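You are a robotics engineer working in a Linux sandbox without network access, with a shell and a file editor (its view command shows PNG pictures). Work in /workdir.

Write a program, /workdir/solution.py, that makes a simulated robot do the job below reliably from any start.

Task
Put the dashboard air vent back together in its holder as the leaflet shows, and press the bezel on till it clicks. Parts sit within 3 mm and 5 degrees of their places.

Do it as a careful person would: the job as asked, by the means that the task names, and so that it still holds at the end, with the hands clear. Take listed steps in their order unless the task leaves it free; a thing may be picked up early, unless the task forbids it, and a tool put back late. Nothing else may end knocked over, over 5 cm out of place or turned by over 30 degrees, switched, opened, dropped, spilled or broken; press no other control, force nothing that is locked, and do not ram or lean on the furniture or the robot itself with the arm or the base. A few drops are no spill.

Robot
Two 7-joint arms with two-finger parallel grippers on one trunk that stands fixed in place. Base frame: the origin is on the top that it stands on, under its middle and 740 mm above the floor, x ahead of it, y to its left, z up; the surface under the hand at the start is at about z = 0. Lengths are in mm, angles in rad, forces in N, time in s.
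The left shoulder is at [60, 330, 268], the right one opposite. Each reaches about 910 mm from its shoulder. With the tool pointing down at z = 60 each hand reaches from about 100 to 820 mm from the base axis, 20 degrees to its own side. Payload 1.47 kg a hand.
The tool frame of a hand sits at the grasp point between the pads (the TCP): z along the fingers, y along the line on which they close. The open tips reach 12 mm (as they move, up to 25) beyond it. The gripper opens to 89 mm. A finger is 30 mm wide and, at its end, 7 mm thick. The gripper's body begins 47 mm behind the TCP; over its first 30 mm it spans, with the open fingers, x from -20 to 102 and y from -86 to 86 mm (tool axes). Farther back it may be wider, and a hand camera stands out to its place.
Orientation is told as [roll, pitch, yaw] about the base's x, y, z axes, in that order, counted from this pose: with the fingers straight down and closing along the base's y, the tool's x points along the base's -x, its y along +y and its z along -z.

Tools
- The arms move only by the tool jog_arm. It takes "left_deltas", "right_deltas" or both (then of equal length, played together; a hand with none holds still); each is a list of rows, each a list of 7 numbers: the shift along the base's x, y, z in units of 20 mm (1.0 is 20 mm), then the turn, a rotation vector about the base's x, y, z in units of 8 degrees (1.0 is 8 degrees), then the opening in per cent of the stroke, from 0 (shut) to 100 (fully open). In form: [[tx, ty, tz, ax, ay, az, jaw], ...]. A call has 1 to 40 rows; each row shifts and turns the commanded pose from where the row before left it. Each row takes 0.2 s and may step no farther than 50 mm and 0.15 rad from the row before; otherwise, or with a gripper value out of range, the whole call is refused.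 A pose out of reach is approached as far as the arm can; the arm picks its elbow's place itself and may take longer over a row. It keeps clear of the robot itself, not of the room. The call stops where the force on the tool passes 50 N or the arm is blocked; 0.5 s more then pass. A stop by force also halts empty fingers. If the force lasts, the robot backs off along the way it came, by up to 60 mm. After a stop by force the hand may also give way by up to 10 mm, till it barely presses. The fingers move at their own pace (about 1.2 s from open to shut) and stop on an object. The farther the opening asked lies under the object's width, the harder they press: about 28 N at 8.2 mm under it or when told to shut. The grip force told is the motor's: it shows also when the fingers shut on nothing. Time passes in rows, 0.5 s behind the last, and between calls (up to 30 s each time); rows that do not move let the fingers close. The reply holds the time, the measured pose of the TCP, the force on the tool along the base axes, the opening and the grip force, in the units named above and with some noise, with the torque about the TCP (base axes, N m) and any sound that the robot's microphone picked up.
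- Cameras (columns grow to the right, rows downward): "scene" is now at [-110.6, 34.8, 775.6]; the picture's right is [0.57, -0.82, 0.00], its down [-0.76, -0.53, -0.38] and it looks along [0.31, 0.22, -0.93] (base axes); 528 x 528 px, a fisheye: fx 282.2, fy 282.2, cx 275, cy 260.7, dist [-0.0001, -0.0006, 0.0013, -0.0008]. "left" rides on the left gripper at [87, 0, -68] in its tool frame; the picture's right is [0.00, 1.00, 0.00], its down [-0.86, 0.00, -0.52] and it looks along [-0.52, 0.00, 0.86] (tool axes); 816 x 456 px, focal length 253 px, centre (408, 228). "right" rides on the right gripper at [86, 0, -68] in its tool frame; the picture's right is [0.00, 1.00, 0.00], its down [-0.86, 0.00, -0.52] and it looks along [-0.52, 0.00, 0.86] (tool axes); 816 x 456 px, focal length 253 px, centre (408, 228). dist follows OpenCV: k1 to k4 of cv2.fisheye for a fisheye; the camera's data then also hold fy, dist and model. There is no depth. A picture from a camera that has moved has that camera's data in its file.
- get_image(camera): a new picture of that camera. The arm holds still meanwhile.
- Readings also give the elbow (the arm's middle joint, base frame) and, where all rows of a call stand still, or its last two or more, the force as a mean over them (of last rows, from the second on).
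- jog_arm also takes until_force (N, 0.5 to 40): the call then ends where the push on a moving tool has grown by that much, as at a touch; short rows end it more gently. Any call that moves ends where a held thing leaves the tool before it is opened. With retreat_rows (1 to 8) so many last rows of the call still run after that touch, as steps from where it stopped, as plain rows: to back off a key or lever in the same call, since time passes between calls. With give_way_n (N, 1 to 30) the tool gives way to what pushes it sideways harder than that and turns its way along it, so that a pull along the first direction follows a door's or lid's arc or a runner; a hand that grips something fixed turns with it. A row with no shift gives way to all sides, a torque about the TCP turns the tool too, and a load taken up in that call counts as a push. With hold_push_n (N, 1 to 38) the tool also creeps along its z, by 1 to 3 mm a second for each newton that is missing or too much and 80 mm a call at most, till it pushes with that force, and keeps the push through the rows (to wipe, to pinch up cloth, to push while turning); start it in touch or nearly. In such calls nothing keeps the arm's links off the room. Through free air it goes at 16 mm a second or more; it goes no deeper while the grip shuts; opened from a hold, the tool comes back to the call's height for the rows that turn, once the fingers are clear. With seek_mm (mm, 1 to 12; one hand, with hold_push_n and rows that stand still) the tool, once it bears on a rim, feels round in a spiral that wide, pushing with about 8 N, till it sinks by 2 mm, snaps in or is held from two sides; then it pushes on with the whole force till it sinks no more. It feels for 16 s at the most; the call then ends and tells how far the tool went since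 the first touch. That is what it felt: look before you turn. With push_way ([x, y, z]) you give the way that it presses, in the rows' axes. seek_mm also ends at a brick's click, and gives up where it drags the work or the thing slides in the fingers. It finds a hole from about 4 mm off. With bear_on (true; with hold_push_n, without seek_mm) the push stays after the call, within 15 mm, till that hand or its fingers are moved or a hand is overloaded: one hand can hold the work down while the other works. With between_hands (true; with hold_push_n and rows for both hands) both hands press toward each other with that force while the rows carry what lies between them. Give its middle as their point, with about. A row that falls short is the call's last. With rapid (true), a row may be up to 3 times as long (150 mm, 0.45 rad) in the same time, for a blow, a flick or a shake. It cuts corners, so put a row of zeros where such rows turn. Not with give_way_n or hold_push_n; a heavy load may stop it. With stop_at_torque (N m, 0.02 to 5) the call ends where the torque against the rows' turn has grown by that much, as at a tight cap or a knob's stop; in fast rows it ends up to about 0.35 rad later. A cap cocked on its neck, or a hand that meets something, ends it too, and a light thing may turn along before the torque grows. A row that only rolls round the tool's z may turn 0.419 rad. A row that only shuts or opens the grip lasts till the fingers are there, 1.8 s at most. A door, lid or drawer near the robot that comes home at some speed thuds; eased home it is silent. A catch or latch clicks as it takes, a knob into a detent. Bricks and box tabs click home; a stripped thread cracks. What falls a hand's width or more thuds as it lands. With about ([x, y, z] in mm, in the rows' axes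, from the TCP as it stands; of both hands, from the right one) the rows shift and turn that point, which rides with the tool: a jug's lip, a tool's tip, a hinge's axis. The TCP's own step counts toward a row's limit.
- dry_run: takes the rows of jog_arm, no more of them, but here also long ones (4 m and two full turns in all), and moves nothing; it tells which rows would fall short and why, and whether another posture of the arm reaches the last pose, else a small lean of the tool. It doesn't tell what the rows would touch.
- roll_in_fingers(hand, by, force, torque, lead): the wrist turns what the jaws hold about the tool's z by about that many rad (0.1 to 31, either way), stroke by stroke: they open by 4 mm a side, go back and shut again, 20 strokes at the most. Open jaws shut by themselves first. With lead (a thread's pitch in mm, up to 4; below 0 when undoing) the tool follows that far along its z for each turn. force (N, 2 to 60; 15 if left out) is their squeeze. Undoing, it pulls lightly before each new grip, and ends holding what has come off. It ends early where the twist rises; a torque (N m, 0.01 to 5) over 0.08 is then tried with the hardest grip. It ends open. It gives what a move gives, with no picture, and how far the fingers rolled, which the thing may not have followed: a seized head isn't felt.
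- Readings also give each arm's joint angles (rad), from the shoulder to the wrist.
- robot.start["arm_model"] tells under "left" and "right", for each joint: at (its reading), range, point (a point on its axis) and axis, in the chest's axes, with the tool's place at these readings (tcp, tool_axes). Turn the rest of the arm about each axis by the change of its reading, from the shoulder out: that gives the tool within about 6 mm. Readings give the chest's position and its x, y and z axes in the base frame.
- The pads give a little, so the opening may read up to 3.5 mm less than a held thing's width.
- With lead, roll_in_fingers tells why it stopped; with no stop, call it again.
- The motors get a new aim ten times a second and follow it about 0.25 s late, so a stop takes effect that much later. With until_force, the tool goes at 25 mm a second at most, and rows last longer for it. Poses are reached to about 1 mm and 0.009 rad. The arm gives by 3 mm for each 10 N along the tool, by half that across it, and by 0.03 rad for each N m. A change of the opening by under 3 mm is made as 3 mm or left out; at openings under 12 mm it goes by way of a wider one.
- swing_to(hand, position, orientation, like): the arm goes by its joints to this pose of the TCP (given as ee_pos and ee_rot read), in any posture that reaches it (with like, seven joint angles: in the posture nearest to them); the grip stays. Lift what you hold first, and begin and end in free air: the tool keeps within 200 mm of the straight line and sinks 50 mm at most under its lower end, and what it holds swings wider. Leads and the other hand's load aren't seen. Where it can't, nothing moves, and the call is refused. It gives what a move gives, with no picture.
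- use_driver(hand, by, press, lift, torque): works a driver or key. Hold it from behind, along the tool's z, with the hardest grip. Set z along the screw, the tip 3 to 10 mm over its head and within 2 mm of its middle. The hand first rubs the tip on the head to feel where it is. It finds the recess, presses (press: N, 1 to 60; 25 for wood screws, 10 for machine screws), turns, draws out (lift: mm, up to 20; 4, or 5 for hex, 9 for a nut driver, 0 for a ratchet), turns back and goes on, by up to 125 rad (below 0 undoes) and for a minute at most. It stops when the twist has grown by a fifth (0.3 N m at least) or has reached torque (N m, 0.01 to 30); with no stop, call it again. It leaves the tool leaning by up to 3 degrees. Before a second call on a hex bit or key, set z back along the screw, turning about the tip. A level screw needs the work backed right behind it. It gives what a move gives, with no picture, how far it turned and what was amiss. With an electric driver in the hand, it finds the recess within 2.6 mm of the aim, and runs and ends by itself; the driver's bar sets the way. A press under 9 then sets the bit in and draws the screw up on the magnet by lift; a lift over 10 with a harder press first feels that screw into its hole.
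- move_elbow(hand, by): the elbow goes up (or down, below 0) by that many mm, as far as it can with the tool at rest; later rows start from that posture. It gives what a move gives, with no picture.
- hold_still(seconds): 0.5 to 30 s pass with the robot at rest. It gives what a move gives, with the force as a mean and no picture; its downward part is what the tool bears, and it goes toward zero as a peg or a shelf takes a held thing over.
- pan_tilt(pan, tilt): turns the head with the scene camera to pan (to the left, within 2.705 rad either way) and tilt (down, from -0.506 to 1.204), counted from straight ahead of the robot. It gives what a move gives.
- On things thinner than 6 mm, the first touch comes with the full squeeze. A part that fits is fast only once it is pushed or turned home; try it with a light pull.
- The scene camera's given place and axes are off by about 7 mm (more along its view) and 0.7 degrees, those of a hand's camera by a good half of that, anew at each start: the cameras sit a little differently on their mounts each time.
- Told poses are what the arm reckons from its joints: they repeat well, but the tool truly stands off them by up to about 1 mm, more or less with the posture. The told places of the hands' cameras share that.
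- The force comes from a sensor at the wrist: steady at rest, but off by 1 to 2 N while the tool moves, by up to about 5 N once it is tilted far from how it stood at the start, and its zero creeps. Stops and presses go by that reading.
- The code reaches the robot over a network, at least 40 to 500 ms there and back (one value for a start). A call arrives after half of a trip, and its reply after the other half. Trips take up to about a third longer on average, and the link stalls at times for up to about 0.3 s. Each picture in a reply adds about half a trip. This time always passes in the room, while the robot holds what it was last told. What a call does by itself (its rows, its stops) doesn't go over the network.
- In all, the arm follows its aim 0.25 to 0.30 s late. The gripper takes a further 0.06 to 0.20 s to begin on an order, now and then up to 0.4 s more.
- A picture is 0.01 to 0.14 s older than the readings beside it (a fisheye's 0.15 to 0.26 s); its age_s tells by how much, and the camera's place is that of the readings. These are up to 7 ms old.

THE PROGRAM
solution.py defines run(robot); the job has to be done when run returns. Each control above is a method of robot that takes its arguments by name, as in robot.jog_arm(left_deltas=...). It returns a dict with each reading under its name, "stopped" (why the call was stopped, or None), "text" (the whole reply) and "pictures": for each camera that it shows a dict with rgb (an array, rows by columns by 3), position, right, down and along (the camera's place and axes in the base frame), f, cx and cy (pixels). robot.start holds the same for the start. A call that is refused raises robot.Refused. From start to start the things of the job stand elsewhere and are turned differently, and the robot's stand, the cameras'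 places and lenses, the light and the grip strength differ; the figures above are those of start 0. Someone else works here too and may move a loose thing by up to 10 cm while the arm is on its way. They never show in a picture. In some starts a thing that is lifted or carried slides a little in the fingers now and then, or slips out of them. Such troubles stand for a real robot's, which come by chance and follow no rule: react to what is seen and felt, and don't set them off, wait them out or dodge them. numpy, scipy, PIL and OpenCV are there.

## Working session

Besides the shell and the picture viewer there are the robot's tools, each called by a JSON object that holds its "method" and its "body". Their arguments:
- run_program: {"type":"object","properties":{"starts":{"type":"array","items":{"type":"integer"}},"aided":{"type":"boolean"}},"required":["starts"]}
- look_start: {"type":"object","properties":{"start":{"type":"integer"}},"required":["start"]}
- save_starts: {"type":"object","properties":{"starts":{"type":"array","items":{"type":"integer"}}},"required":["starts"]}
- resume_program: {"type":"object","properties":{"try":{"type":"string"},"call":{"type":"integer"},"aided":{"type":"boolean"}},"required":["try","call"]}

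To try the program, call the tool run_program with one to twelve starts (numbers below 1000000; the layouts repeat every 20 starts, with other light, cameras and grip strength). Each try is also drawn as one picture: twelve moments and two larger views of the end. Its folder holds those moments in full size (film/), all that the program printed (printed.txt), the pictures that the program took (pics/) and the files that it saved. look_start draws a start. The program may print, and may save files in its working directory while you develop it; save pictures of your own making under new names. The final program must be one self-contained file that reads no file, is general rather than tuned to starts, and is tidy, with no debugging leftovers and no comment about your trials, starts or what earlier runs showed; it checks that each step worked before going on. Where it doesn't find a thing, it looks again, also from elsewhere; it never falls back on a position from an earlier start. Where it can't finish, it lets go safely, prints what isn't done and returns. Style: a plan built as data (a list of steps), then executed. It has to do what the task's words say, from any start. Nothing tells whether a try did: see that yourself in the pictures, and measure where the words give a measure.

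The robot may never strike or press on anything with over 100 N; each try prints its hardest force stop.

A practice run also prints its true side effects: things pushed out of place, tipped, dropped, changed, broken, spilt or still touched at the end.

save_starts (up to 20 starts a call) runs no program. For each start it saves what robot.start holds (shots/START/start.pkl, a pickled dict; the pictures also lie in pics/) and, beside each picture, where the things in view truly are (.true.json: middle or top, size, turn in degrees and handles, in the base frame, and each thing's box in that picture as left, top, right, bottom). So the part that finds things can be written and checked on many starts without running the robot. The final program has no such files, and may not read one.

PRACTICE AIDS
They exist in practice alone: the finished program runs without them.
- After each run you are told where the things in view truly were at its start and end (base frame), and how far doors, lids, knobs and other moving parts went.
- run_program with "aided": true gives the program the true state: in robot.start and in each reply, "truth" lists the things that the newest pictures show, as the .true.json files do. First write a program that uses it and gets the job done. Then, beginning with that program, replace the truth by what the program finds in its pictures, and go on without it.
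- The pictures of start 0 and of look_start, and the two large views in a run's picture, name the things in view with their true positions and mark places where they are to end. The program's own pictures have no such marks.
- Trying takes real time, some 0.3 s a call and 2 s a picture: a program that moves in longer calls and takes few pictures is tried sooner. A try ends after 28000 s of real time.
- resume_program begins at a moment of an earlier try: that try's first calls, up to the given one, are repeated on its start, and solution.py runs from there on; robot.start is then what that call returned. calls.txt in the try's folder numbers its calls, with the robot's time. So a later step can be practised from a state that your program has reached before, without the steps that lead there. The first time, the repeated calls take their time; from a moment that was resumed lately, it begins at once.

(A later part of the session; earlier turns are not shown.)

```bash
cd /workdir && ls && cat build.sh && cat src/a_geometry.py
```

```text
aided1.py
aided2.py
base1.py
build.sh
c_left.npy
c_right.npy
d2.py
ds.py
exp_drop.py
kin.py
lib0.py
lib1.py
m1.py
m2.py
m3.py
m4.py
m4b.py
m5.py
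mont.py
mounts.pkl
pg.py
pics
runs
shim.py
shots
solution.py
src
src_v1
start0
summ.py
sw.py
sw2.py
t0.py
t1.py
t2.py
t3.py
t4.py
t5.py
u1.py
u2.py
u3.py
u4.py
u5.py
u6.py
u7.py
vw.py
z1.py
z2.py
z3.py
z4.py
z5.py
z6.py
#!/bin/sh
# usage: build.sh [extra files...]
cd /workdir; cat src/[a-z]_*.py "$@" > solution.py; python3 -c "import solution" && wc -l solution.py
"""Puts a dashboard air vent together: two vanes, six slats, the thumb wheel and the bezel.

Lengths are in mm, angles in rad, forces in N. A pose is a 4 x 4 matrix in the base frame.
A part's x runs along its pins (the bezel's along its length) and its z points up once it is in place.
A hand's frame has its origin at the TCP, z up the fingers, y the way they close, and the camera toward -x.
"""
import math
from contextlib import suppress
from dataclasses import dataclass

import cv2
import numpy as np
from numpy.linalg import inv, norm
from scipy.optimize import least_squares
from scipy.spatial.transform import Rotation
from scipy.stats import qmc

PI = math.pi


# ---------------------------------------------------------------- poses and shapes

def pose_of(position=(0, 0, 0), yaw=0.0, pitch=0.0, roll=0.0):
    pose = np.eye(4)
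    pose[:3, :3] = Rotation.from_euler("xyz", [roll, pitch, yaw]).as_matrix()
    pose[:3, 3] = position
    return pose


def nudge(step):
    """The pose made of a shift step[:3] and a rotation vector step[3:]."""
    pose = pose_of(step[:3])
    pose[:3, :3] = Rotation.from_rotvec(step[3:]).as_matrix()
    return pose


def place_of(pose, points=(0, 0, 0)):
    return np.asarray(points, float) @ pose[:3, :3].T + pose[:3, 3]


def local(pose, points):
    return (np.asarray(points, float) - pose[:3, 3]) @ pose[:3, :3]


def yaw_of(pose):
    return math.atan2(pose[1, 0], pose[0, 0])


def angles_of(pose):
    """Yaw, pitch and roll."""
    return Rotation.from_matrix(pose[:3, :3]).as_euler("xyz")[::-1]


def turned(pose, yaw):
    """The pose after a turn about the vertical through its origin."""
    return pose_of(pose[:3, 3], yaw) @ pose_of(-pose[:3, 3]) @ pose


def distance(pose, other):
    return float(norm(pose[:2, 3] - other[:2, 3]))


def nearest(angle, reference, period=2 * PI):
    return angle + period * round((reference - angle) / period)


def unit(vectors):
    return vectors / (norm(vectors, axis=-1, keepdims=True) + 1e-12)


def prism(outline, axis, low, high):
    """The two rings of corners of a convex outline that is drawn out along an axis."""
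    return np.array([np.insert(np.array(outline, float), axis, end, axis=1) for end in (low, high)])


def box(x0, x1, y0, y1, z0, z1):
    return prism([(x0, y0), (x1, y0), (x1, y1), (x0, y1)], 2, z0, z1)


def rod(x0, x1, radius, sides=12):
    turn = np.linspace(0, 2 * PI, sides, endpoint=False)
    return prism(radius * np.c_[np.cos(turn), np.sin(turn)], 0, x0, x1)


class Shape:
    """A union of convex prisms, with points sampled along its edges."""

    def __init__(self, prisms, spacing=2.0):
        self.prisms, self.solids, samples = prisms, [], []
        for low, high in prisms:
            count, middle = len(low), (low.mean(0) + high.mean(0)) / 2
            axis = unit(high[0] - low[0])
            sides = unit(np.cross(np.roll(low, -1, 0) - low, axis))
            sides *= np.sign(sides[0] @ (low[0] - middle))
            normals = np.vstack([sides, -axis, axis])
            self.solids.append((normals, (normals * np.vstack([low, low[0], high[0]])).sum(1)))
            for i in range(count):
                j = (i + 1) % count
                for a, b, faces in ((low[i], low[j], (sides[i], -axis)), (high[i], high[j], (sides[i], axis)),
                                    (low[j], high[j], (sides[i], sides[j]))):
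                    pieces = math.ceil(norm(b - a) / spacing)
                    samples += [(a + (b - a) * (k + 0.5) / pieces, unit(b - a), *faces) for k in range(pieces)]
        samples = np.array(samples)
        touching = sum((samples[:, 0] @ normals.T < offsets + 0.05).all(1) for normals, offsets in self.solids)
        self.points, self.tangents, self.face_a, self.face_b = samples[touching == 1].transpose(1, 0, 2)

    def hides(self, points, eye):
        """Which of the points lie behind this shape, all in its own frame."""
        hidden = np.zeros(len(points), bool)
        for normals, offsets in self.solids:
            outside = points @ normals.T - offsets + 0.2
            closing = (points - eye) @ normals.T + 1e-9
            enter = np.where(closing > 0, outside / closing, 0).max(1)
            leave = np.where(closing < 0, outside / closing, 1).min(1)
            hidden |= np.maximum(enter, 0) < np.minimum(leave, 1)
        return hidden

    def edges_seen(self, eye):
        """Points and tangents of the creases and outlines that face an eye in the shape's frame."""
        front_a, front_b = (((eye - self.points) * face).sum(1) > 0 for face in (self.face_a, self.face_b))
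        crease = (self.face_a * self.face_b).sum(1) < 0.5
        seen = (front_a != front_b) | (front_a & crease)
        seen[seen] = ~self.hides(self.points[seen], eye)
        return self.points[seen], self.tangents[seen]


# ---------------------------------------------------------------- the vent

RIM = 82.0                                  # height of the housing's walls
SLAT_NOTCHES = [37.5 - 21 * k for k in range(6)]


def notched_wall(axis, low, high, half_length, notches):
    """A wall between low and high along an axis, with chamfered notches (place, height of floor)."""
    prisms, start, start_chamfer = [], -half_length, 0.0
    for place, floor in sorted(notches) + [(half_length + 2.6, None)]:
        end, chamfer = place - 2.6, 1.5 if floor else 0.0
        tooth = [(start, 20), (end, 20), (end, RIM - 1.5), (end - chamfer, RIM),
                 (start + start_chamfer, RIM), (start, RIM - 1.5)]
        prisms.append(prism(tooth, axis, low, high))
        if floor:
            prisms.append(prism([(end, 20), (end + 5.2, 20), (end + 5.2, floor), (end, floor)], axis, low, high))
        start, start_chamfer = end + 5.2, chamfer
    return prisms


def housing_shape():
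    slats, vanes, wheel = [(x, 72) for x in SLAT_NOTCHES], [(-11, 48), (11, 48)], [(0, 72)]
    return Shape(notched_wall(1, 23, 27, 83, slats) + notched_wall(1, -27, -23, 83, slats)
                 + notched_wall(0, -83, -78, 23, vanes) + notched_wall(0, 48, 54, 23, vanes + wheel)
                 + notched_wall(0, 78, 83, 23, wheel), 2.5)


def blade_shape(half_length, pin_end):
    aerofoil = [(-1.0, -15), (1.0, -15), (1.7, 1), (1.25, 7), (-1.25, 7), (-1.7, 1)]
    return Shape([prism(aerofoil, 0, -half_length, half_length),
                  rod(half_length, pin_end, 2.2), rod(-pin_end, -half_length, 2.2)], 1.0)


def wheel_shape():
    return Shape([rod(-6, 6, 18.1, sides=24), rod(-11.2, 11.2, 4), rod(-15, 15, 2)], 1.5)


def bezel_shape():
    def bar(axis, half_length, a, b):
        return prism([(a, 0), (b, 0), (b, 6), (b - 1, 7), (a + 1, 7), (a, 6)], axis, -half_length, half_length)

    bars = [bar(0, 85.3, 21, 30), bar(0, 85.3, -30, -21), bar(1, 21, -86, -74), bar(1, 21, 74, 86), bar(1, 21, 46, 58)]
    skirt = [box(-86, 86, 28, 30, -6.5, 0), box(-86, 86, -30, -28, -6.5, 0),
             box(-86, -84, -28, 28, -6.5, 0), box(84, 86, -28, 28, -6.5, 0)]
    return Shape(bars + skirt, 2.5)


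def finger_length(opening):
    """How far the fingertips reach beyond the TCP."""
    return float(np.interp(opening, [0, 25, 60, 89], [23.5, 23.0, 19.0, 12.0]))


def finger_shape(opening):
    gap, tip = opening / 2 - 2, -finger_length(opening) - 1
    outline = [(gap, tip), (gap + 10, tip), (gap + 22, tip + 45), (gap + 24, 47), (gap, 47)]
    return Shape([prism([(side * y, z) for y, z in outline], 0, -13, 13) for side in (-1, 1)], 50)


def pale(rgb):
    return np.log(rgb.min(-1) + 20)


def dark(rgb):
    return -np.log(rgb.max(-1) + 20)


def red(rgb):
    return np.log(rgb[..., 0] + 20) - np.log(rgb[..., 1:].max(-1) + 20)


@dataclass(eq=False)
class Grip:
    """A way to hold a part and to put it in."""
    held: np.ndarray            # the part's pose in the hand
    width: float                # between the fingers
    opening: float              # of the fingers on their way round it
    slide: tuple                # how far it may sit off that pose in the fingers
    catches: float              # the height of its origin at which it may first catch on the housing,
    entered: float              # at which it is past all that it can catch on,
    let_go: float               # and below which it is not taken
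    swing: float = 0.0          # how far it is turned about its pins on its way in; let go, it swings upright
    lean: float = 0.1           # how far the hand may lean about the part's x to get at it
    either_way: bool = True     # whether the hand may as well come from the opposite side
    follows_roll: bool = False  # whether the hand has to follow a tilt about the part's x


@dataclass(eq=False)
class Rest:
    """A way in which a thing lies about, and how to pick it out in a picture."""
    pose: np.ndarray            # on a level floor
    face: float                 # height of the face that the probes lie on
    probes: list                # pairs of lists of patches (x, y, half length, half width): in its paint, and not
    yaws: int                   # how many directions are tried in half a turn
    twins: tuple                # turns that look the same to the probes
    slack: tuple                # how far off a pose from the probes may be
    grip: Grip = None


@dataclass(eq=False)
class Kind:
    """A kind of thing; its first rest is the upright one."""
    name: str
    shape: Shape
    paint: object
    rests: list
    reversible: bool = True     # whether it is the same after half a turn about its z
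    sway: tuple = ()            # how far it may tilt about its axes when it leans on something


def blade_kind(name, half_length, slide, let_go, flat_grip):
    third, yaws = half_length / 3 - 1, round(1.3 * half_length + 10)
    middles, ends = (-2 * third, 0, 2 * third), (-half_length - 11, half_length + 11)
    on_edge = [([(x, 0, third, 0.5)], [(x, -4, third, 1), (x, 4, third, 1)]) for x in middles]
    on_edge += [([(x, 0, third, 0.5)], [(end, y, 3, 1)]) for x, end in zip(middles[::2], ends) for y in (-3, 0, 3)]
    on_face = [([(x, y, third, 3)], [(x, 3 * y, third, 2)]) for x in middles for y in (-5, 5)]
    on_face += [([(0, 0, 3 * third, 8)], [(x, 0, 3, 8)]) for x in ends]
    by_faces = Grip(pose_of((0, 0, -21.5)), 3.1, 13, slide, 97, 83, let_go, swing=0.26, lean=0.26)
    rests = [Rest(pose_of((0, 0, 15)), 22, on_edge, yaws, (0,), (7, 3, 0, 0, 0, 0.06), by_faces),
             Rest(pose_of((0, -4, 2), roll=PI / 2), 3, on_face, yaws // 2, (0, PI), (7, 0, 5, 0, 0.15, 0), flat_grip)]
    return Kind(name, blade_shape(half_length, half_length + 3.9), pale, rests, sway=(0.55, 8 / half_length, 0.1))


def vane_kind():
    by_edges = Grip(pose_of((0, -4, -19.5), roll=PI / 2), 22, 30, (2, 0, 1.5, 0, 0.012, 0), 90, 85, 79,
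                    swing=1.13, follows_roll=True)
    return blade_kind("vane", 62, (2, 1.5, 0, 0, 0, 0.012), 54, by_edges)


def slat_kind():
    by_pins = Grip(pose_of((10, 0, -16), yaw=-PI / 2, roll=PI / 2), 52.2, 61, (1.5, 2, 2, 0.3, 0, 0),
                   94, 90, 82, swing=0.87, either_way=False)
    return blade_kind("slat", 22.2, (0, 1.5, 0, 0, 0, 0), 78, by_pins)


def wheel_kind():
    probes = [([(0, 0, 12, 12)], [(x, y, 6, 6)]) for x, y in ((36, 0), (-36, 0), (0, 36), (0, -36))]
    by_faces = Grip(pose_of((0, 0, -31), yaw=PI / 2), 12, 22, (1.5, 0, 9, 0, 0, 0), 86, 80, 72, lean=0.45)
    by_rim = Grip(pose_of((0, 0, -18), pitch=0.53), 36, 46, (3, 1.5, 3, 0, 0.1, 0), 96, 98, 85, either_way=False)
    rests = [Rest(pose_of((0, 0, 18)), 18, probes, 1, np.arange(6) * PI / 6, (7, 7, 0, 0, 0, 0.3), by_faces),
             Rest(pose_of((0, 0, 14), pitch=1.06), 14, probes, 1, np.arange(8) * PI / 4, (4, 7, 7, 0, 0, 0.3), by_rim)]
    return Kind("thumb wheel", wheel_shape(), red, rests, sway=(0, 0.3, 0.3))


def bezel_kind():
    probes = [([(0, y, 80, 3)], [(0, 0, 40, 6), (0, 1.8 * y, 80, 3)]) for y in (-25, 25)]
    probes += [([(x, 0, 4, 25)], [(0, 0, 40, 6), (1.3 * x, 0, 4, 25)]) for x in (-80, 80)]
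    by_sides = Grip(pose_of((0, 0, -17.5)), 60, 67, (3, 1.5, 9, 0.01, 0.06, 0.012), 95, 89.5, 81.5, follows_roll=True)
    rest = Rest(pose_of((0, 0, 7)), 14, probes, 45, (0, PI), (8, 6, 0, 0, 0, 0.05), by_sides)
    return Kind("bezel", bezel_shape(), dark, [rest], reversible=False, sway=(0.2, 0.2, 0.05))


def housing_kind():
    around = [(0, -45, 83, 15), (0, 45, 83, 15), (-100, 0, 15, 27), (100, 0, 15, 27)]
    rest = Rest(pose_of(), RIM, [([(0, 0, 83, 27)], around)], 36, (0, PI), (22, 22, 6, 0, 0, 0.1))
    return Kind("housing", housing_shape(), dark, [rest], reversible=False)


HOUSING, VANE, SLAT, WHEEL, BEZEL = housing_kind(), vane_kind(), slat_kind(), wheel_kind(), bezel_kind()
```

```bash
cd /workdir && cat src/b_vision.py src/c_find.py
```

```text
# ---------------------------------------------------------------- seeing

class View:
    """A picture of a hand camera; mount is that camera's correction, shared by all its pictures."""

    def __init__(self, picture, mount, hand_pose, opening):
        self.rgb = np.asarray(picture["rgb"], np.float32)
        self.tones = cv2.GaussianBlur(np.sqrt(self.rgb + 8), (0, 0), 0.7)
        axes = np.array([picture["right"], picture["down"], picture["along"]], float).T
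        self.told = pose_of(picture["position"])
        self.told[:3, :3] = Rotation.from_matrix(axes).as_matrix()
        self.focal, self.centre = picture["f"], np.array([picture["cx"], picture["cy"]]) - 0.5
        self.mount, self.hand_pose = mount, hand_pose
        self.screens = [(finger_shape(opening), hand_pose)]

    def camera(self):
        return self.told @ nudge(self.mount)

    def pixels(self, points):
        seen = local(self.camera(), points)
        return self.focal * seen[..., :2] / np.maximum(seen[..., 2:], 1) + self.centre

    def in_sight(self, points):
        """Which points lie in the picture, clear of the gripper's body and of known things."""
        u, v = self.pixels(points).T
        clear = (u > 4) & (u < self.rgb.shape[1] - 5) & (v > 4) & (v < 0.9 * self.rgb.shape[0])
        for shape, pose in self.screens:
            clear[clear] = ~shape.hides(local(pose, points[clear]), local(pose, self.camera()[:3, 3]))
        return clear

    def edges(self, shape, pose):
        """The shape's visible edge points, in its own frame, and their normals in the picture."""
        points, tangents = shape.edges_seen(local(pose, self.camera()[:3, 3]))
        run = self.pixels(place_of(pose, points + 0.1 * tangents)) - self.pixels(place_of(pose, points))
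        keep = self.in_sight(place_of(pose, points)) & (norm(run, axis=1) > 0.04)
        return points[keep], unit(run[keep])[:, ::-1] * [-1, 1]

    def contrast(self, pixels, normals, gap=0.7):
        """The strength of the picture's edge across the normals, at a grid of pixels."""
        ahead, behind = (cv2.remap(self.tones, (pixels + side * normals).astype(np.float32), None, cv2.INTER_LINEAR)
                         for side in (gap, -gap))
        return norm(ahead - behind, axis=-1)

    def match(self, shape, pose, reach):
        """For each visible edge point: itself, its normal, the picture's edge nearest to it, and a weight."""
        points, normals = self.edges(shape, pose)
        if not len(points):
            return points, normals, normals, np.zeros(0)
        pixels, steps = self.pixels(place_of(pose, points)), np.arange(-reach - 0.5, reach + 0.6, 0.5)
        line = pixels[:, None] + steps[:, None] * normals[:, None]
        strength = self.contrast(line, normals[:, None])
        before, here, after = strength[:, :-2], strength[:, 1:-1], strength[:, 2:]
        peaks = np.where((here >= before) & (here > after) & (here > 0.2), here / (here + 1.0), 0)
        best = (np.arange(len(points)), (peaks * np.exp(-(steps[1:-1] / reach) ** 2)).argmax(1))
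        bend = np.minimum(before[best] - 2 * here[best] + after[best], -1e-6)
        offset = steps[1:-1][best[1]] + np.clip(0.25 * (before[best] - after[best]) / bend, -0.25, 0.25)
        return points, normals, pixels + offset[:, None] * normals, peaks[best]

    def misfit(self, matches, pose):
        points, normals, found, _ = matches
        return ((self.pixels(place_of(pose, points)) - found) * normals).sum(1)


SCATTER = 2 * qmc.Sobol(6, seed=0).random(2048) - 1


def align(views, shape, pose, slack):
    """The pose within slack (three shifts, three turns, in the shape's frame) that lies best on the edges."""
    sights = []
    for view in views:
        points, normals = view.edges(shape, pose)
        every = len(points) // 250 + 1
        if len(points):
            sights.append((view, points[::every], normals[::every]))
    if not sights:
        return pose
    steps = np.zeros((1, 6))
    for spread, gap, kept in ((1.0, 2.0, 8), (0.3, 1.2, 4), (0.1, 0.7, 1)):
        steps = np.clip(np.repeat(steps, len(SCATTER) // len(steps), 0) + spread * SCATTER * slack, -slack, slack)
        turns = Rotation.from_rotvec(steps[:, 3:]).as_matrix()
        score = 0
        for view, points, normals in sights:
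            moved = points @ turns.transpose(0, 2, 1) + steps[:, None, :3]
            strength = view.contrast(view.pixels(place_of(pose, moved)), normals, gap)
            rarity = (normals @ inv(normals.T @ normals + np.eye(2)) * normals).sum(1)
            score = score + strength / (strength + 2.0) @ rarity
        steps = steps[np.argsort(-score)[:kept]]
    return pose @ nudge(steps[0])


def refine(views, shape, pose, slack):
    """Draws a nearly right pose onto the edges; also gives the share of the shape's edges that are found."""
    slack = np.array(slack, float)
    free = np.diag(slack)[slack > 0]
    for reach in (2.5, 1.5, 1.5):
        matches = [view.match(shape, pose, reach) for view in views]
        weights = np.concatenate([match[3] for match in matches])
        if len(weights) < 12:
            return pose, 0.0

        def misses(x):
            return np.concatenate([view.misfit(match, pose @ nudge(x @ free)) for view, match in zip(views, matches)])

        x = least_squares(lambda x: np.r_[misses(x) * weights, 0.5 * x], np.zeros(len(free)),
                          loss="cauchy", f_scale=0.4, max_nfev=8).x
        support = np.mean((np.abs(misses(x)) < 0.8) & (weights > 0.25))
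        pose = pose @ nudge(x @ free)
    return pose, float(support)


def fit(views, shape, pose, slack):
    return refine(views, shape, align(views, shape, pose, np.array(slack, float)), slack)


def clearest(fits):
    return max(fits, key=lambda one: one[1])


MOUNT_SLACK = np.array([3, 3, 5, 0.008, 0.008, 0.008])


def calibrate(views, shape, pose):
    """Corrects the views' camera mount so that they all show the level shape in one place; gives that place."""
    mount = views[0].mount
    matches = []
    for view in views:
        own, _ = fit([view], shape, pose, (12, 12, 10, 0, 0, 0.03))
        own, support = fit([view], shape, own, (3, 3, 3, 0.02, 0.02, 0.02))
        if support < 0.5:
            return None
        matches.append(view.match(shape, own, 1.5))

    def placed(x):
        return pose @ pose_of((x[6], x[7], 0), x[8] / 100)

    def misses(x):
        mount[:] = x[:6] * MOUNT_SLACK
        wobble = x[9:].reshape(-1, 3)
        return np.concatenate([view.misfit(match, pose_of(0.4 * shift) @ placed(x)) * match[3]
                               for view, match, shift in zip(views, matches, wobble)] + [x[:6], x[9:]])

    x = least_squares(misses, np.zeros(9 + 3 * len(views)), max_nfev=15).x
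    mount[:] = x[:6] * MOUNT_SLACK
    return placed(x)


def paint_map(view, paint, centre, height, radius):
    """How strongly a level square round a centre shows a paint, at 1 mm a pixel."""
    image = paint(cv2.GaussianBlur(view.rgb, (0, 0), 0.6))
    neutral = float(np.median(image))
    image[int(0.9 * len(image)):] = neutral
    for shape, pose in view.screens:
        for corners in shape.prisms:
            outline = view.pixels(place_of(pose, corners.reshape(-1, 3))).clip(-4000, 4000)
            cv2.fillConvexPoly(image, cv2.convexHull(outline.astype(np.int32)), neutral)
    steps = np.arange(-radius, radius + 1.0)
    x, y = np.meshgrid(centre[0] + steps, centre[1] + steps)
    pixels = view.pixels(np.dstack([x, y, np.full_like(x, height)])).astype(np.float32)
    return cv2.remap(image, pixels, None, cv2.INTER_LINEAR, borderValue=neutral)


def hunches(view, paint, rest, centre, radius, count):
    """Rough level poses on a floor, within a radius of a centre on it, where all of a rest's probes show the paint."""
    half = radius + int(max(abs(x) + length for _, outer in rest.probes for x, _, length, _ in outer))
    plan = paint_map(view, paint, centre, centre[2] + rest.face, half)
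    best, best_yaw = np.full(plan.shape, -np.inf), np.zeros(plan.shape)
    for yaw in np.arange(rest.yaws) * PI / rest.yaws:
        turn = cv2.getRotationMatrix2D((half, half), math.degrees(yaw), 1)
        upright = cv2.warpAffine(plan, turn, plan.shape, borderMode=cv2.BORDER_REPLICATE)

        def mean(patches):
            return sum(np.roll(cv2.blur(upright, (2 * int(length) + 1, 2 * int(width) + 1)), (-int(y), -int(x)), (0, 1))
                       for x, y, length, width in patches) / len(patches)

        response = np.min([mean(inner) - mean(outer) for inner, outer in rest.probes], axis=0)
        response = cv2.warpAffine(response, turn, plan.shape, flags=cv2.INTER_LINEAR | cv2.WARP_INVERSE_MAP)
        best_yaw[response > best] = yaw
        best = np.maximum(best, response)
    y, x = np.mgrid[-half:half + 1, -half:half + 1]
    best[np.hypot(x, y) > radius] = 0
    found = []
    while len(found) < count and best.max() > 0.12:
        at = np.unravel_index(best.argmax(), best.shape)
        found.append(pose_of(np.add(centre, (x[at], y[at], 0)), best_yaw[at]))
        best[np.hypot(x - x[at], y - y[at]) < 14] = 0
    return found


@dataclass
class Sighting:
    pose: np.ndarray
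    support: float
    rest: Rest


def detect(view, kind, centre, radius, count):
    """Things of a kind that a picture shows within a radius of a centre on their floor, the clearest first."""
    found = []
    for rest in kind.rests:
        for rough in hunches(view, kind.paint, rest, centre, radius, count):
            pose, support = clearest(fit([view], kind.shape, rough @ pose_of(yaw=twin) @ rest.pose, rest.slack)
                                     for twin in rest.twins)
            if not kind.reversible:
                pose, support = clearest([(pose, support), refine([view], kind.shape, turned(pose, PI), rest.slack)])
            found.append(Sighting(pose, support, rest))
    distinct = []
    for sighting in sorted(found, key=lambda one: -one.support):
        if sighting.support > 0.3 and all(distance(sighting.pose, other.pose) > 15 for other in distinct):
            distinct.append(sighting)
    return distinct


def examine(views, kind, sighting, way):
    """Settles a sighting on several views; it counts as raised along a way, or tilted, only if that fits much better."""
    pose, slack = sighting.pose, np.array([4, 4, 4, *kind.sway])
    level, level_support = fit(views, kind.shape, pose, np.minimum(sighting.rest.slack, slack))
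    free, _ = clearest(fit(views, kind.shape, pose_of(way * rise / way[2]) @ pose, slack) for rise in (-3, 3, 9, 15))
    free, free_support = fit(views, kind.shape, free, slack / 2)
    if free_support > level_support + 0.08:
        return Sighting(free, free_support, sighting.rest)
    return Sighting(level, level_support, sighting.rest)


def level_slack(pose, shift, turn):
    """The slack, in its own frame, of a thing that can only slide and turn on a level floor."""
    upright = np.abs(pose[2, :3]) > 0.8
    return np.r_[shift * ~upright, turn * upright]
```

```bash
cd /workdir && cat src/d_arm.py
```

```text
# ---------------------------------------------------------------- moving

WIDE = 88.7             # the fingers' full opening
CARRY = 148.0           # at this height of the TCP a held part clears everything
LOOK = 135.0            # and at this one the empty fingers do
EASY_YAW = -2.2         # round this yaw the hand cameras point away from the trunk and the arms' bases


class Trouble(Exception):
    """Something did not go as it should."""


def stance(x, y, z, yaw, pitch=0.0, roll=0.0):
    """Where a hand is to be; the yaw counts whole turns of the wrist."""
    return np.array([x, y, z, yaw, pitch, roll], float)


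def hand_pose(state):
    return pose_of(state[:3], *state[3:])


def backed(state, length):
    """The stance that far back along the fingers."""
    return np.r_[place_of(hand_pose(state), (0, 0, length)), state[3:]]


def at_height(state, height):
    return np.r_[state[:2], height, state[3:]]


class Arm:
    def __init__(self, robot, side, base, wrist, rest):
        self.robot, self.side, self.base, self.rest = robot, side, np.array(base, float), rest
        self.wrist = wrist          # the middle of the hand's yaws, counted from the way the arm points
        self.reply, self.opening = robot.start, WIDE
        self.mount, self.calibrated = np.zeros(6), False
        self.load = None            # the width of what the fingers are to be holding
        self.taken_at = None        # the stance in which they took it
        self.aim = self.state(0.0)

    def read(self, name):
        return np.array(self.reply[f"{self.side}_{name}"], float)

    def state(self, yaw_near=None):
        roll, pitch, yaw = self.read("ee_rot")
        return stance(*self.read("ee_pos"), nearest(yaw, self.aim[3] if yaw_near is None else yaw_near), pitch, roll)

    def pose(self):
        return hand_pose(self.state())

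    def middle_yaw(self, position):
        x, y = position[:2] - self.base
        return math.atan2(y, x) + self.wrist

    def stance_for(self, pose):
        yaw, pitch, roll = angles_of(pose)
        return stance(*pose[:3, 3], nearest(yaw, self.middle_yaw(pose[:3, 3])), pitch, roll)

    def strain(self, state):
        """How awkward a stance is, for its yaw, for being near the wrist's stops and for leaning."""
        near_stop = max(0.0, abs(state[3] - self.middle_yaw(state)) - 2.9)
        return abs(state[3] - EASY_YAW) + 20 * near_stop + 20 * (1 - hand_pose(state)[2, 2])

    def rows(self, start, end, step):
        """Rows from one stance to another, on an arc that keeps its distance from the arm's own base."""
        def polar(state):
            x, y = state[:2] - self.base
            return np.r_[math.hypot(x, y), math.atan2(y, x), state[2:]]

        a, b = polar(start), polar(end)
        length = norm((b - a)[:3] * [1, max(a[0], b[0]), 1])
        way = np.linspace(a, b, 1 + math.ceil(max(length / step, norm((b - a)[3:]) / 0.135, 1)))
        way[:, :2] = self.base + way[:, :1] * np.c_[np.cos(way[:, 1]), np.sin(way[:, 1])]
        turns = Rotation.from_euler("xyz", way[:, :2:-1])
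        spins = np.degrees((turns[1:] * turns[:-1].inv()).as_rotvec()) / 8
        return np.c_[np.diff(way[:, :3], axis=0) / 20, spins, np.full(len(spins), self.jaw())].tolist()

    def jaw(self):
        return min(100.0, 100 * self.opening / WIDE)

    def jog(self, rows, **options):
        self.reply = self.robot.jog_arm(**{f"{self.side}_deltas": rows}, **options)

    def reaches(self, *stances):
        """Whether the arm could go through these stances in turn."""
        way = [self.aim, *stances]
        rows = [row for start, end in zip(way, way[1:]) for row in self.rows(start, end, 60)]
        return len(rows) > 40 or "every row" in self.robot.dry_run(**{f"{self.side}_deltas": rows})["text"]

    def go(self, target, step=40.0, touch=None):
        """Moves toward a stance, with touch only until something pushes back; tells whether nothing stopped it."""
        rows, halfway = self.rows(self.aim, target, step), (self.aim[3] + target[3]) / 2
        for first in range(0, len(rows), 40):
            self.jog(rows[first:first + 40], **({"until_force": touch} if touch else {}))
            if self.reply["stopped"]:
                break
        now, free = self.state(halfway), not self.reply["stopped"]
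        arrived = free and "out of reach" not in self.reply["text"] and norm((now - target)[:3]) < 3.5
        self.aim = target.copy() if arrived else now
        if self.load and abs(self.read("width") - self.load) > 1 + 0.2 * self.load:
            self.load = None
            raise Trouble("the part slipped out of the fingers")
        return free

    def move(self, target, step=40.0, touch=None, within=4.0):
        """Moves through free air to a stance, or to within so many mm of it."""
        if not self.go(target, step, touch) and self.load is None:
            raise Trouble(f"the {self.side} hand met something on its way")
        if norm((self.aim - target) * [1, 1, 1, 50, 50, 50]) > within:
            raise Trouble(f"the {self.side} hand cannot get to {np.round(target[:3])}")

    def rise(self, height, step=20.0):
        if self.aim[2] < height - 1:
            self.move(at_height(self.aim, height), step, within=12)

    def travel(self, target, opening=None):
        """Goes up, across and, feeling its way, down to a stance; the fingers take a new opening on the way."""
        clear = CARRY if self.load else LOOK
        self.rise(clear)
        self.opening = self.opening if opening is None else opening
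        self.move(at_height(target, max(target[2], clear)), within=40)
        if target[2] < clear - 1:
            self.move(target, 5, touch=6)

    def corrected(self, target, gain=0.7):
        """A stance shifted against the error with which the arm now follows its aim."""
        return target + gain * (self.aim - self.state()) * [1, 1, 1, 1, 0, 0]

    def grip(self, opening):
        self.opening = opening
        self.jog([[0, 0, 0, 0, 0, 0, self.jaw()]])
        return float(self.read("width"))

    def release(self):
        """Opens the fingers just enough and draws them back."""
        width, self.load = self.load, None
        self.grip(4.4 + 1.08 * width)
        self.move(backed(self.aim, 14), 6, within=12)

    def put_back(self):
        """Sets whatever the fingers still hold down where it was taken, or else on what is below."""
        if self.load:
            with suppress(Trouble):
                self.travel(at_height(self.taken_at, self.taken_at[2] + 20))
        if self.load:
            with suppress(Trouble):
                self.go(at_height(self.aim, 20), 4, touch=3)
                self.release()

    def look(self, screens=()):
        picture = self.robot.get_image(camera=self.side)["pictures"][self.side]
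        view = View(picture, self.mount, self.pose(), float(self.read("width")))
        view.screens += screens
        return view

    def look_round(self, pose, screens):
        """Two pictures of a thing, first from its side and then along it."""
        def spot(yaw, ahead):
            return self.stance_for(pose_of((*pose[:2, 3], LOOK), yaw) @ pose_of((ahead, 0, 0)))

        along = min((spot(yaw_of(pose) + flip, 0) for flip in (0, PI)), key=self.strain)
        views = []
        for state in (min((spot(along[3] + turn, 20) for turn in (-1.3, 1.3)), key=self.strain), along):
            self.travel(state, WIDE)
            views.append(self.look(screens))
        return views
```

```bash
cd /workdir && cat src/e_job.py; cat shim.py
```

```text
# ---------------------------------------------------------------- the job

HOUSING_LOOKOUTS = [stance(230, 40, 270, 0), stance(280, 180, 270, -PI / 2), stance(280, -130, 270, -PI / 2)]
PART_LOOKOUTS = {"left": [(0, 230), (0, 370), (50, 110), (20, -40), (10, -200)],
                 "right": [(10, -270), (10, -130), (40, -400), (20, 0), (20, 170)]}
AHEAD = 120             # the hands stay within so much of the housing, since the leaflet stands behind it
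BAY = (-15, 0, 0)       # the middle of the housing's large bay
FEELERS = [(0, 0), (1.2, 0), (-1.2, 0), (2.4, 0), (-2.4, 0), (0.6, 1.6), (-0.6, -1.6), (3.6, 0), (-3.6, 0)]
PUSHES = (10, 16, 21, 26, 30, 34, 38)


class Job:
    def __init__(self, robot):
        self.robot = robot
        self.arms = {"left": Arm(robot, "left", (60, 330), -0.17, stance(130, 590, 200, -PI / 2)),
                     "right": Arm(robot, "right", (60, -330), -3.3, stance(290, -300, 200, -PI / 2))}
        self.housing = None
        self.fitted = []            # (kind, seat in the housing) of the parts that are in

    # -------- getting ready

    def unfold_left_arm(self):
        """Brings the left arm into the posture in which it can work close to its own base."""
        arm, target = self.arms["left"], stance(113.5, 523, 170, -PI / 2)
        arm.move(stance(167, 715, 220, 0))
        arm.reply = self.robot.swing_to(hand="left", position=target[:3].tolist(), orientation=[0, 0, target[3]],
                                        like=[-0.4, -0.45, -0.66, 2.56, 2.81, -0.97, -2.39])
        arm.aim = arm.state(target[3])
        arm.travel(arm.rest)

    def make_way_for(self, side):
        for other in self.arms.values():
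            if other.side != side and norm((other.aim - other.rest)[:3]) > 5:
                other.travel(other.rest, WIDE)
        return self.arms[side]

    def find_housing(self):
        arm = self.make_way_for("right")
        for lookout in HOUSING_LOOKOUTS:
            arm.travel(lookout, WIDE)
            for sighting in detect(arm.look(), HOUSING, (*lookout[:2], 0), 260, 2):
                if sighting.support > 0.55:
                    self.housing = pose_of((*sighting.pose[:2, 3], 0), yaw_of(sighting.pose))
                    return
        raise Trouble("the housing is nowhere to be seen")

    def take_turn(self, side):
        """Sends the other hand out of the way; the first time, calibrates this hand's camera on the housing."""
        if self.housing is None:
            self.find_housing()
        arm = self.make_way_for(side)
        if not arm.calibrated:
            x, y, yaw = *self.housing[:2, 3], nearest(yaw_of(self.housing), EASY_YAW, PI)
            views = []
            for spot in (stance(x + 20, y + 70 * np.sign(arm.base[1]), 200, yaw), stance(x, y, LOOK, yaw),
                         stance(x - 15, y, LOOK, yaw - PI / 2), stance(x, y, LOOK, yaw - PI)):
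                if arm.reaches(spot):
                    arm.travel(spot, WIDE)
                    views.append(arm.look(self.screens()[1:]))
            self.housing = calibrate(views, HOUSING.shape, self.housing) if len(views) > 1 else None
            if self.housing is None:
                raise Trouble("the housing is not where it was seen")
            arm.calibrated = True
        return arm

    # -------- looking

    def screens(self):
        return [(HOUSING.shape, self.housing)] + [(kind.shape, self.housing @ seat) for kind, seat in self.fitted]

    def see_housing(self, views):
        """Measures the housing anew, since it has play in its holder."""
        self.housing, support = fit(views, HOUSING.shape, self.housing, (3, 3, 0, 0, 0, 0.02))
        if support < 0.42:
            self.housing = None
            raise Trouble("the housing is not where it was seen")

    def in_housing(self, pose):
        return bool((np.abs(local(self.housing, pose[:3, 3])[:2]) < (88, 32)).all())

    def search(self, arm, kind):
        """Finds a loose part beside the housing; upright ones come first, which makes room round a fallen one."""
        for shift in PART_LOOKOUTS[arm.side]:
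            spot = self.housing[:2, 3] + shift - arm.base
            spot = arm.base + spot * max(1, 190 / norm(spot))
            arm.travel(stance(*spot, 200, -PI / 2), WIDE)
            roughs = [rough for rough in detect(arm.look(self.screens()[:1]), kind, (*spot + (0, 30), 4), 170, 4)
                      if rough.support > 0.42 and rough.pose[0, 3] < self.housing[0, 3] + AHEAD
                      and not self.in_housing(rough.pose)]
            roughs.sort(key=lambda rough: -rough.support - 0.25 * (rough.rest is kind.rests[0]))
            for rough in roughs[:4]:
                with suppress(Trouble):
                    views = arm.look_round(rough.pose, self.screens()[:1])
                    for sighting in self.examined(views, kind, (*rough.pose[:2, 3], 4), 18, 1):
                        return sighting
        raise Trouble(f"no loose {kind.name} is to be seen")

    @staticmethod
    def examined(views, kind, centre, radius, count):
        """The parts round a centre that the last view shows and that all views bear out."""
        for rough in detect(views[-1], kind, centre, radius, count):
            sighting = examine(views, kind, rough, views[-1].camera()[:3, 3] - rough.pose[:3, 3])
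            if sighting.support > 0.58:
                yield sighting

    def inspect(self, arm, kind, seat):
        """Looks for a part in its seat, or else astray in the housing."""
        views = arm.look_round(self.housing @ seat, self.screens()[1:])
        if kind is not BEZEL:
            self.see_housing(views)
            for view in views:
                view.screens.append((HOUSING.shape, self.housing))
        sighting = examine(views, kind, Sighting(self.housing @ seat, 0, kind.rests[0]), np.array([0, 0, 1]))
        if sighting.support > (0.48 if self.is_seated(kind, sighting, seat) else 0.58):
            return sighting
        for floor in (RIM, RIM - 23):
            for sighting in self.examined(views, kind, place_of(self.housing, (0, 0, floor)), 90, 2):
                if not any(self.is_seated(other, sighting, taken) for other, taken in self.fitted):
                    return sighting
        return None

    def is_seated(self, kind, sighting, seat):
        """Whether no point of a part is more than a little off its place."""
        points = kind.shape.points
        seen = local(self.housing @ seat, place_of(sighting.pose, points))
        flips = ([1, 1, 1], [-1, -1, 1])[:1 + kind.reversible]
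        return min(norm(seen - points * flip, axis=1).max() for flip in flips) < 4

    # -------- handling

    def awkwardness(self, arm, state, part):
        """The strain of a stance for a part; in the housing the hand has to lean away from the walls."""
        inward = (place_of(self.housing, BAY) - part[:3, 3]) * [1, 1, 0] * self.in_housing(part)
        return arm.strain(state) - hand_pose(state)[:3, 2] @ inward / max(1, norm(inward) / 10)

    def plan_grasp(self, arm, sighting):
        """The easiest stance in which the arm can take a part, and the pose that it will have in the hand."""
        grip, (yaw, pitch, roll) = sighting.rest.grip, angles_of(sighting.pose)
        part = pose_of(sighting.pose[:3, 3], yaw, pitch, roll if grip.follows_roll else angles_of(sighting.rest.pose)[2])
        ways = [(arm.stance_for(part @ pose_of(roll=lean) @ inv(held)), held)
                for held in [pose_of(yaw=flip) @ grip.held for flip in (0, PI)[:1 + grip.either_way]]
                for lean in np.linspace(-grip.lean, grip.lean, 7)]
        for grasp, held in sorted(ways, key=lambda way: self.awkwardness(arm, way[0], part)):
            if arm.reaches(backed(grasp, 27), backed(grasp, -3)):
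                return grasp, held
        raise Trouble(f"the {arm.side} hand cannot reach the part")

    def pick(self, arm, kind, sighting):
        """Takes a part and lifts it; gives its pose in the hand."""
        grip, part = sighting.rest.grip, sighting.pose
        grasp, held = self.plan_grasp(arm, sighting)
        arm.travel(backed(grasp, 27), grip.opening)
        seen, support = fit([arm.look(self.screens())], kind.shape, part, level_slack(part, 3, 0.03))
        if support < 0.42:
            raise Trouble(f"the {kind.name} is no longer where it was seen")
        grasp[:4] += *(seen - part)[:3, 3], nearest(yaw_of(seen) - yaw_of(part), 0)
        arm.go(arm.corrected(grasp), 4, touch=4)
        if norm((arm.state() - grasp)[:3]) > 5:
            raise Trouble(f"the fingers did not get round the {kind.name}")
        held[::2, 3][:2] = local(arm.pose(), seen[:3, 3])[::2]
        if not -min(3.5, grip.width / 2) < arm.grip(0) - grip.width < 1.5:
            arm.grip(grip.opening)
            raise Trouble(f"the fingers did not close on the {kind.name}")
        arm.load, arm.taken_at = grip.width, grasp
        arm.rise(arm.aim[2] + 20, 7)
        return held

    def plan_entry(self, arm, kind, grip, held, seat):
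        """The easiest pose in the housing in which the hand can let go of a part."""
        ways = [seat @ pose_of(yaw=flip, roll=swing)
                for flip in (0, PI)[:1 + kind.reversible] for swing in (grip.swing, -grip.swing)]
        return min(ways, key=lambda way: self.awkwardness(
            arm, arm.stance_for(self.housing @ way @ inv(held)), self.housing @ way))

    def insert(self, arm, kind, grip, held, seat):
        """Lowers a held part into its seat, feeling round where it catches, and lets go; tells whether it went in."""
        entry = self.plan_entry(arm, kind, grip, held, seat)
        tilt = pose_of((0, 0, 0), 0, *angles_of(entry @ inv(held))[1:])

        def over_seat(height, shift=(0, 0)):
            goal = self.housing @ seat @ pose_of((*shift, height - seat[2, 3]))
            hand = pose_of(yaw=yaw_of(self.housing @ entry) - yaw_of(tilt @ held)) @ tilt
            return arm.stance_for(pose_of(goal[:3, 3] - place_of(hand, held[:3, 3])) @ hand)

        def lower(shift):
            for height, step, gain in ((grip.catches + 6, 4, 0.7), (grip.let_go, 2, 0.5)):
                if not arm.go(arm.corrected(over_seat(height, shift), gain), step, touch=3):
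                    break
            return place_of(arm.pose(), held[:3, 3])[2]

        arm.travel(over_seat(116))
        view = arm.look(self.screens()[1:])
        pose, support = fit([view], kind.shape, view.hand_pose @ held, grip.slide)
        if support > 0.35:
            held = inv(view.hand_pose) @ pose
        view.screens.append((kind.shape, view.hand_pose @ held))
        self.see_housing([view])
        heights = {}
        for shift in FEELERS:
            heights[shift] = lower(shift)
            if heights[shift] < grip.entered:
                break
            arm.rise(arm.aim[2] + max(8, grip.catches + 8 - heights[shift]), 8)
        else:
            if min(heights.values()) > grip.entered + 5:
                raise Trouble(f"the {kind.name} finds no way into the housing")
            lower(min(heights, key=heights.get))
        arm.release()
        return min(heights.values()) < grip.entered

    def fit_part(self, kind, side, seat):
        """Puts a part in and looks whether it sits; takes it up again if not, in the end with the other hand."""
        other, went_in = next(name for name in self.arms if name != side), False
        for attempt, hand in enumerate([side] * 5 + [other, other, side, side]):
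            try:
                arm = self.take_turn(hand)
                sighting = self.inspect(arm, kind, seat) if attempt else None
                if self.is_seated(kind, sighting, seat) if sighting else went_in:
                    self.fitted.append((kind, seat))
                    return
                went_in, sighting = False, sighting or self.search(arm, kind)
                went_in = self.insert(arm, kind, sighting.rest.grip, self.pick(arm, kind, sighting), seat)
            except (Trouble, self.robot.Refused) as trouble:
                print(f"Trying again, as {trouble}")
                self.arms[hand].put_back()
        raise Trouble(f"the {kind.name} would not go in")

    def press_once(self, arm):
        """Presses with the open fingertips on the bezel's long bars, harder and harder; tells whether it clicked."""
        yaw = nearest(yaw_of(self.housing) - 1.017, EASY_YAW, PI)
        arm.travel(stance(*self.housing[:2, 3], 112, yaw), WIDE)
        if arm.go(arm.corrected(stance(*self.housing[:2, 3], 98, yaw)), 2, touch=3):
            raise Trouble("the fingers found no bezel to press")
        touching, slip = arm.aim, np.zeros(2)
        for force in PUSHES:
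            arm.jog([[*(slip / 40).tolist(), 0, 0, 0, 0, 100]] * 2 + [[0, 0, 0, 0, 0, 0, 100]] * 5, hold_push_n=force)
            arm.aim, slip = arm.state(), 0.3 * arm.read("wrist_force")[:2]
            if "heard: snap" in arm.reply["text"] or arm.reply["stopped"]:
                break
        else:
            arm.go(at_height(arm.aim, arm.aim[2] - 14), 1)
        return "heard: snap" in arm.reply["text"]

    def press_bezel(self):
        for _ in range(3):
            arm = self.take_turn("right")
            clicked = self.press_once(arm)
            arm.rise(LOOK, 8)
            if clicked:
                return
        raise Trouble("the bezel did not click")

    def clear_hands(self):
        for arm in self.arms.values():
            arm.put_back()
            arm.travel(arm.rest, WIDE)


# ---------------------------------------------------------------- the plan

@dataclass
class Step:
    title: str
    action: object
    arguments: tuple = ()


PLAN = [
    Step("unfold the left arm", Job.unfold_left_arm),
    Step("find the housing in its holder", Job.find_housing),
    *[Step(f"lay in vane {n}", Job.fit_part, (VANE, "right", pose_of((-15, y, 50))))
      for n, y in enumerate((11, -11), 1)],
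    *[Step(f"lay in slat {n}", Job.fit_part, (SLAT, "left", pose_of((SLAT_NOTCHES[k], 0, 74), PI / 2)))
      for n, k in enumerate((0, 5, 1, 4, 2, 3), 1)],
    Step("lay in the thumb wheel", Job.fit_part, (WHEEL, "right", pose_of((66, 0, 74)))),
    Step("lay the bezel on, its small window over the wheel", Job.fit_part, (BEZEL, "right", pose_of((0, 0, 85)))),
    Step("press the bezel on till it clicks", Job.press_bezel),
    Step("take the hands clear", Job.clear_hands),
]


def run(robot):
    job = Job(robot)
    for number, step in enumerate(PLAN):
        try:
            step.action(job, *step.arguments)
        except (Trouble, robot.Refused) as trouble:
            print(f"Stopped, as {trouble}. Not done: " + "; ".join(left.title for left in PLAN[number:]))
            with suppress(Trouble, robot.Refused):
                job.clear_hands()
            return
        print(f"Done: {step.title}")


# ======== development shim
import pickle as _pk, time as _tm, traceback as _tb
np.set_printoptions(precision=1, suppress=True, linewidth=200)
_OUT, _LOG, _ST = [], [], dict(truth=None, t=0, n=0)
def say(*a): _OUT.append('%6.1f ' % _ST['t'] + ' '.join(str(x) for x in a))
_print = print
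def print(*a): say('##', *a); (_print(*a) if not str(a[0]).startswith('Done') else None)
def _P(p): return '%s y%.1f p%.1f r%.1f' % (p[:3, 3], *np.degrees(Rotation.from_matrix(p[:3, :3]).as_euler('xyz'))[::-1])
def _near(name, p):
    T = [t for t in _ST['truth'] or [] if name.split()[-1] in t['name']]
    if not T: return ''
    t = min(T, key=lambda t: np.linalg.norm(np.array(t['centre']) - p[:3, 3]))
    return '| true %s y%s t%s' % (t['centre'], t['yaw'], t.get('tilt'))
class _Robot:
    def __init__(s, r): s._r = r; s.start = r.start; s.Refused = r.Refused
    def __getattr__(s, name):
        def call(**k):
            r = getattr(s._r, name)(**k); _ST['n'] += 1
            if r.get('truth') is not None: _ST['truth'] = r['truth']
            _ST['t'] = r.get('time_s') or _ST['t']
            if name == 'dry_run':
                if 'every row' not in r['text']: say('    dry', r['text'][:170].replace('\n', ' '))
            else:
                for l in r.get('text', '').split('\n'):
                    if any(w in l for w in ('reach', 'heard', 'stopped in')) and 'as was asked' not in l: say('    ! call', _ST['n'], l[:150])
            return r
        return call
_look = Arm.look
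def _look2(s, *a):
    v = _look(s, *a); _LOG.append(dict(told=v.told, focal=v.focal, centre=v.centre, mount=s.mount, hand_pose=v.hand_pose, opening=float(s.read('width')), side=s.side, truth=_ST['truth'], call=_ST['n'], where=[f.name for f in _tb.extract_stack() if f.name != 'look_round'][-2], housing=_ST['job'].housing))
    v.id = len(_LOG) - 1; return v
Arm.look = _look2
_KINDS = {id(k.shape): k.name for k in (HOUSING, WHEEL, BEZEL, VANE, SLAT)}
_fit, _detect, _go, _grip, _cal, _init = fit, detect, Arm.go, Arm.grip, calibrate, Job.__init__
def fit(views, shape, pose, slack):
    r = _fit(views, shape, pose, slack); w = _tb.extract_stack()[-2].name
    if w not in ('<genexpr>', '<listcomp>', 'detect', 'calibrate', 'examine'): say('  fit', w, [v.id for v in views], _KINDS.get(id(shape)), 'moved', local(pose, r[0][:3, 3]), _P(r[0]), 's%.2f' % r[1], _near(_KINDS.get(id(shape), '?'), r[0]))
    return r
def detect(view, kind, *a):
    r = _detect(view, kind, *a); say('  detect', view.id, kind.name, '; '.join('%s s%.2f' % (_P(x.pose), x.support) for x in r[:4]), _near(kind.name, r[0].pose) if r else ''); return r
_examine = examine
def examine(views, kind, *a):
    r = _examine(views, kind, *a); say('  examine', [v.id for v in views], kind.name, _P(r.pose), 's%.2f' % r.support, _near(kind.name, r.pose)); return r
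def calibrate(views, *a):
    r = _cal(views, *a); say('  calibrate', len(views), views[0].mount * [1, 1, 1, 57, 57, 57], r is not None and _P(r)); return r
def _go2(s, target, step=40.0, touch=None):
    r = _go(s, target, step, touch)
    if touch and (touch < 6 or not r): say('    feel', 'ok' if r else 'STOP', s.state()[:3], 'ypr', np.degrees(s.state()[3:]), 'err', (s.state() - target)[:3], 'F', s.read('wrist_force'))
    return r
def _grip2(s, o): r = _grip(s, o); say('    grip call', _ST['n'], round(o, 1), '->', r, 'q', s.read('joint angles')); return r
def _init2(s, r): _init(s, r); _ST['job'] = s
Arm.go, Arm.grip, Job.__init__ = _go2, _grip2, _init2
_run = run
def run(robot):
    try: _run(_Robot(robot))
    except Exception: say(_tb.format_exc()); _print(_tb.format_exc())
    finally:
        say('END', [(t['name'][-5:], t['centre'], t.get('tilt')) for t in _ST['truth'] or [] if t['name'][-4:] in ('slat', 'vane', 'heel', 'ezel')])
        open('out.txt', 'w').write('\n'.join(_OUT) + '\n'); _pk.dump(_LOG, open('log.pkl', 'wb'))
```

```bash
cd /workdir && ./build.sh shim.py
```

```text
1035 solution.py
```

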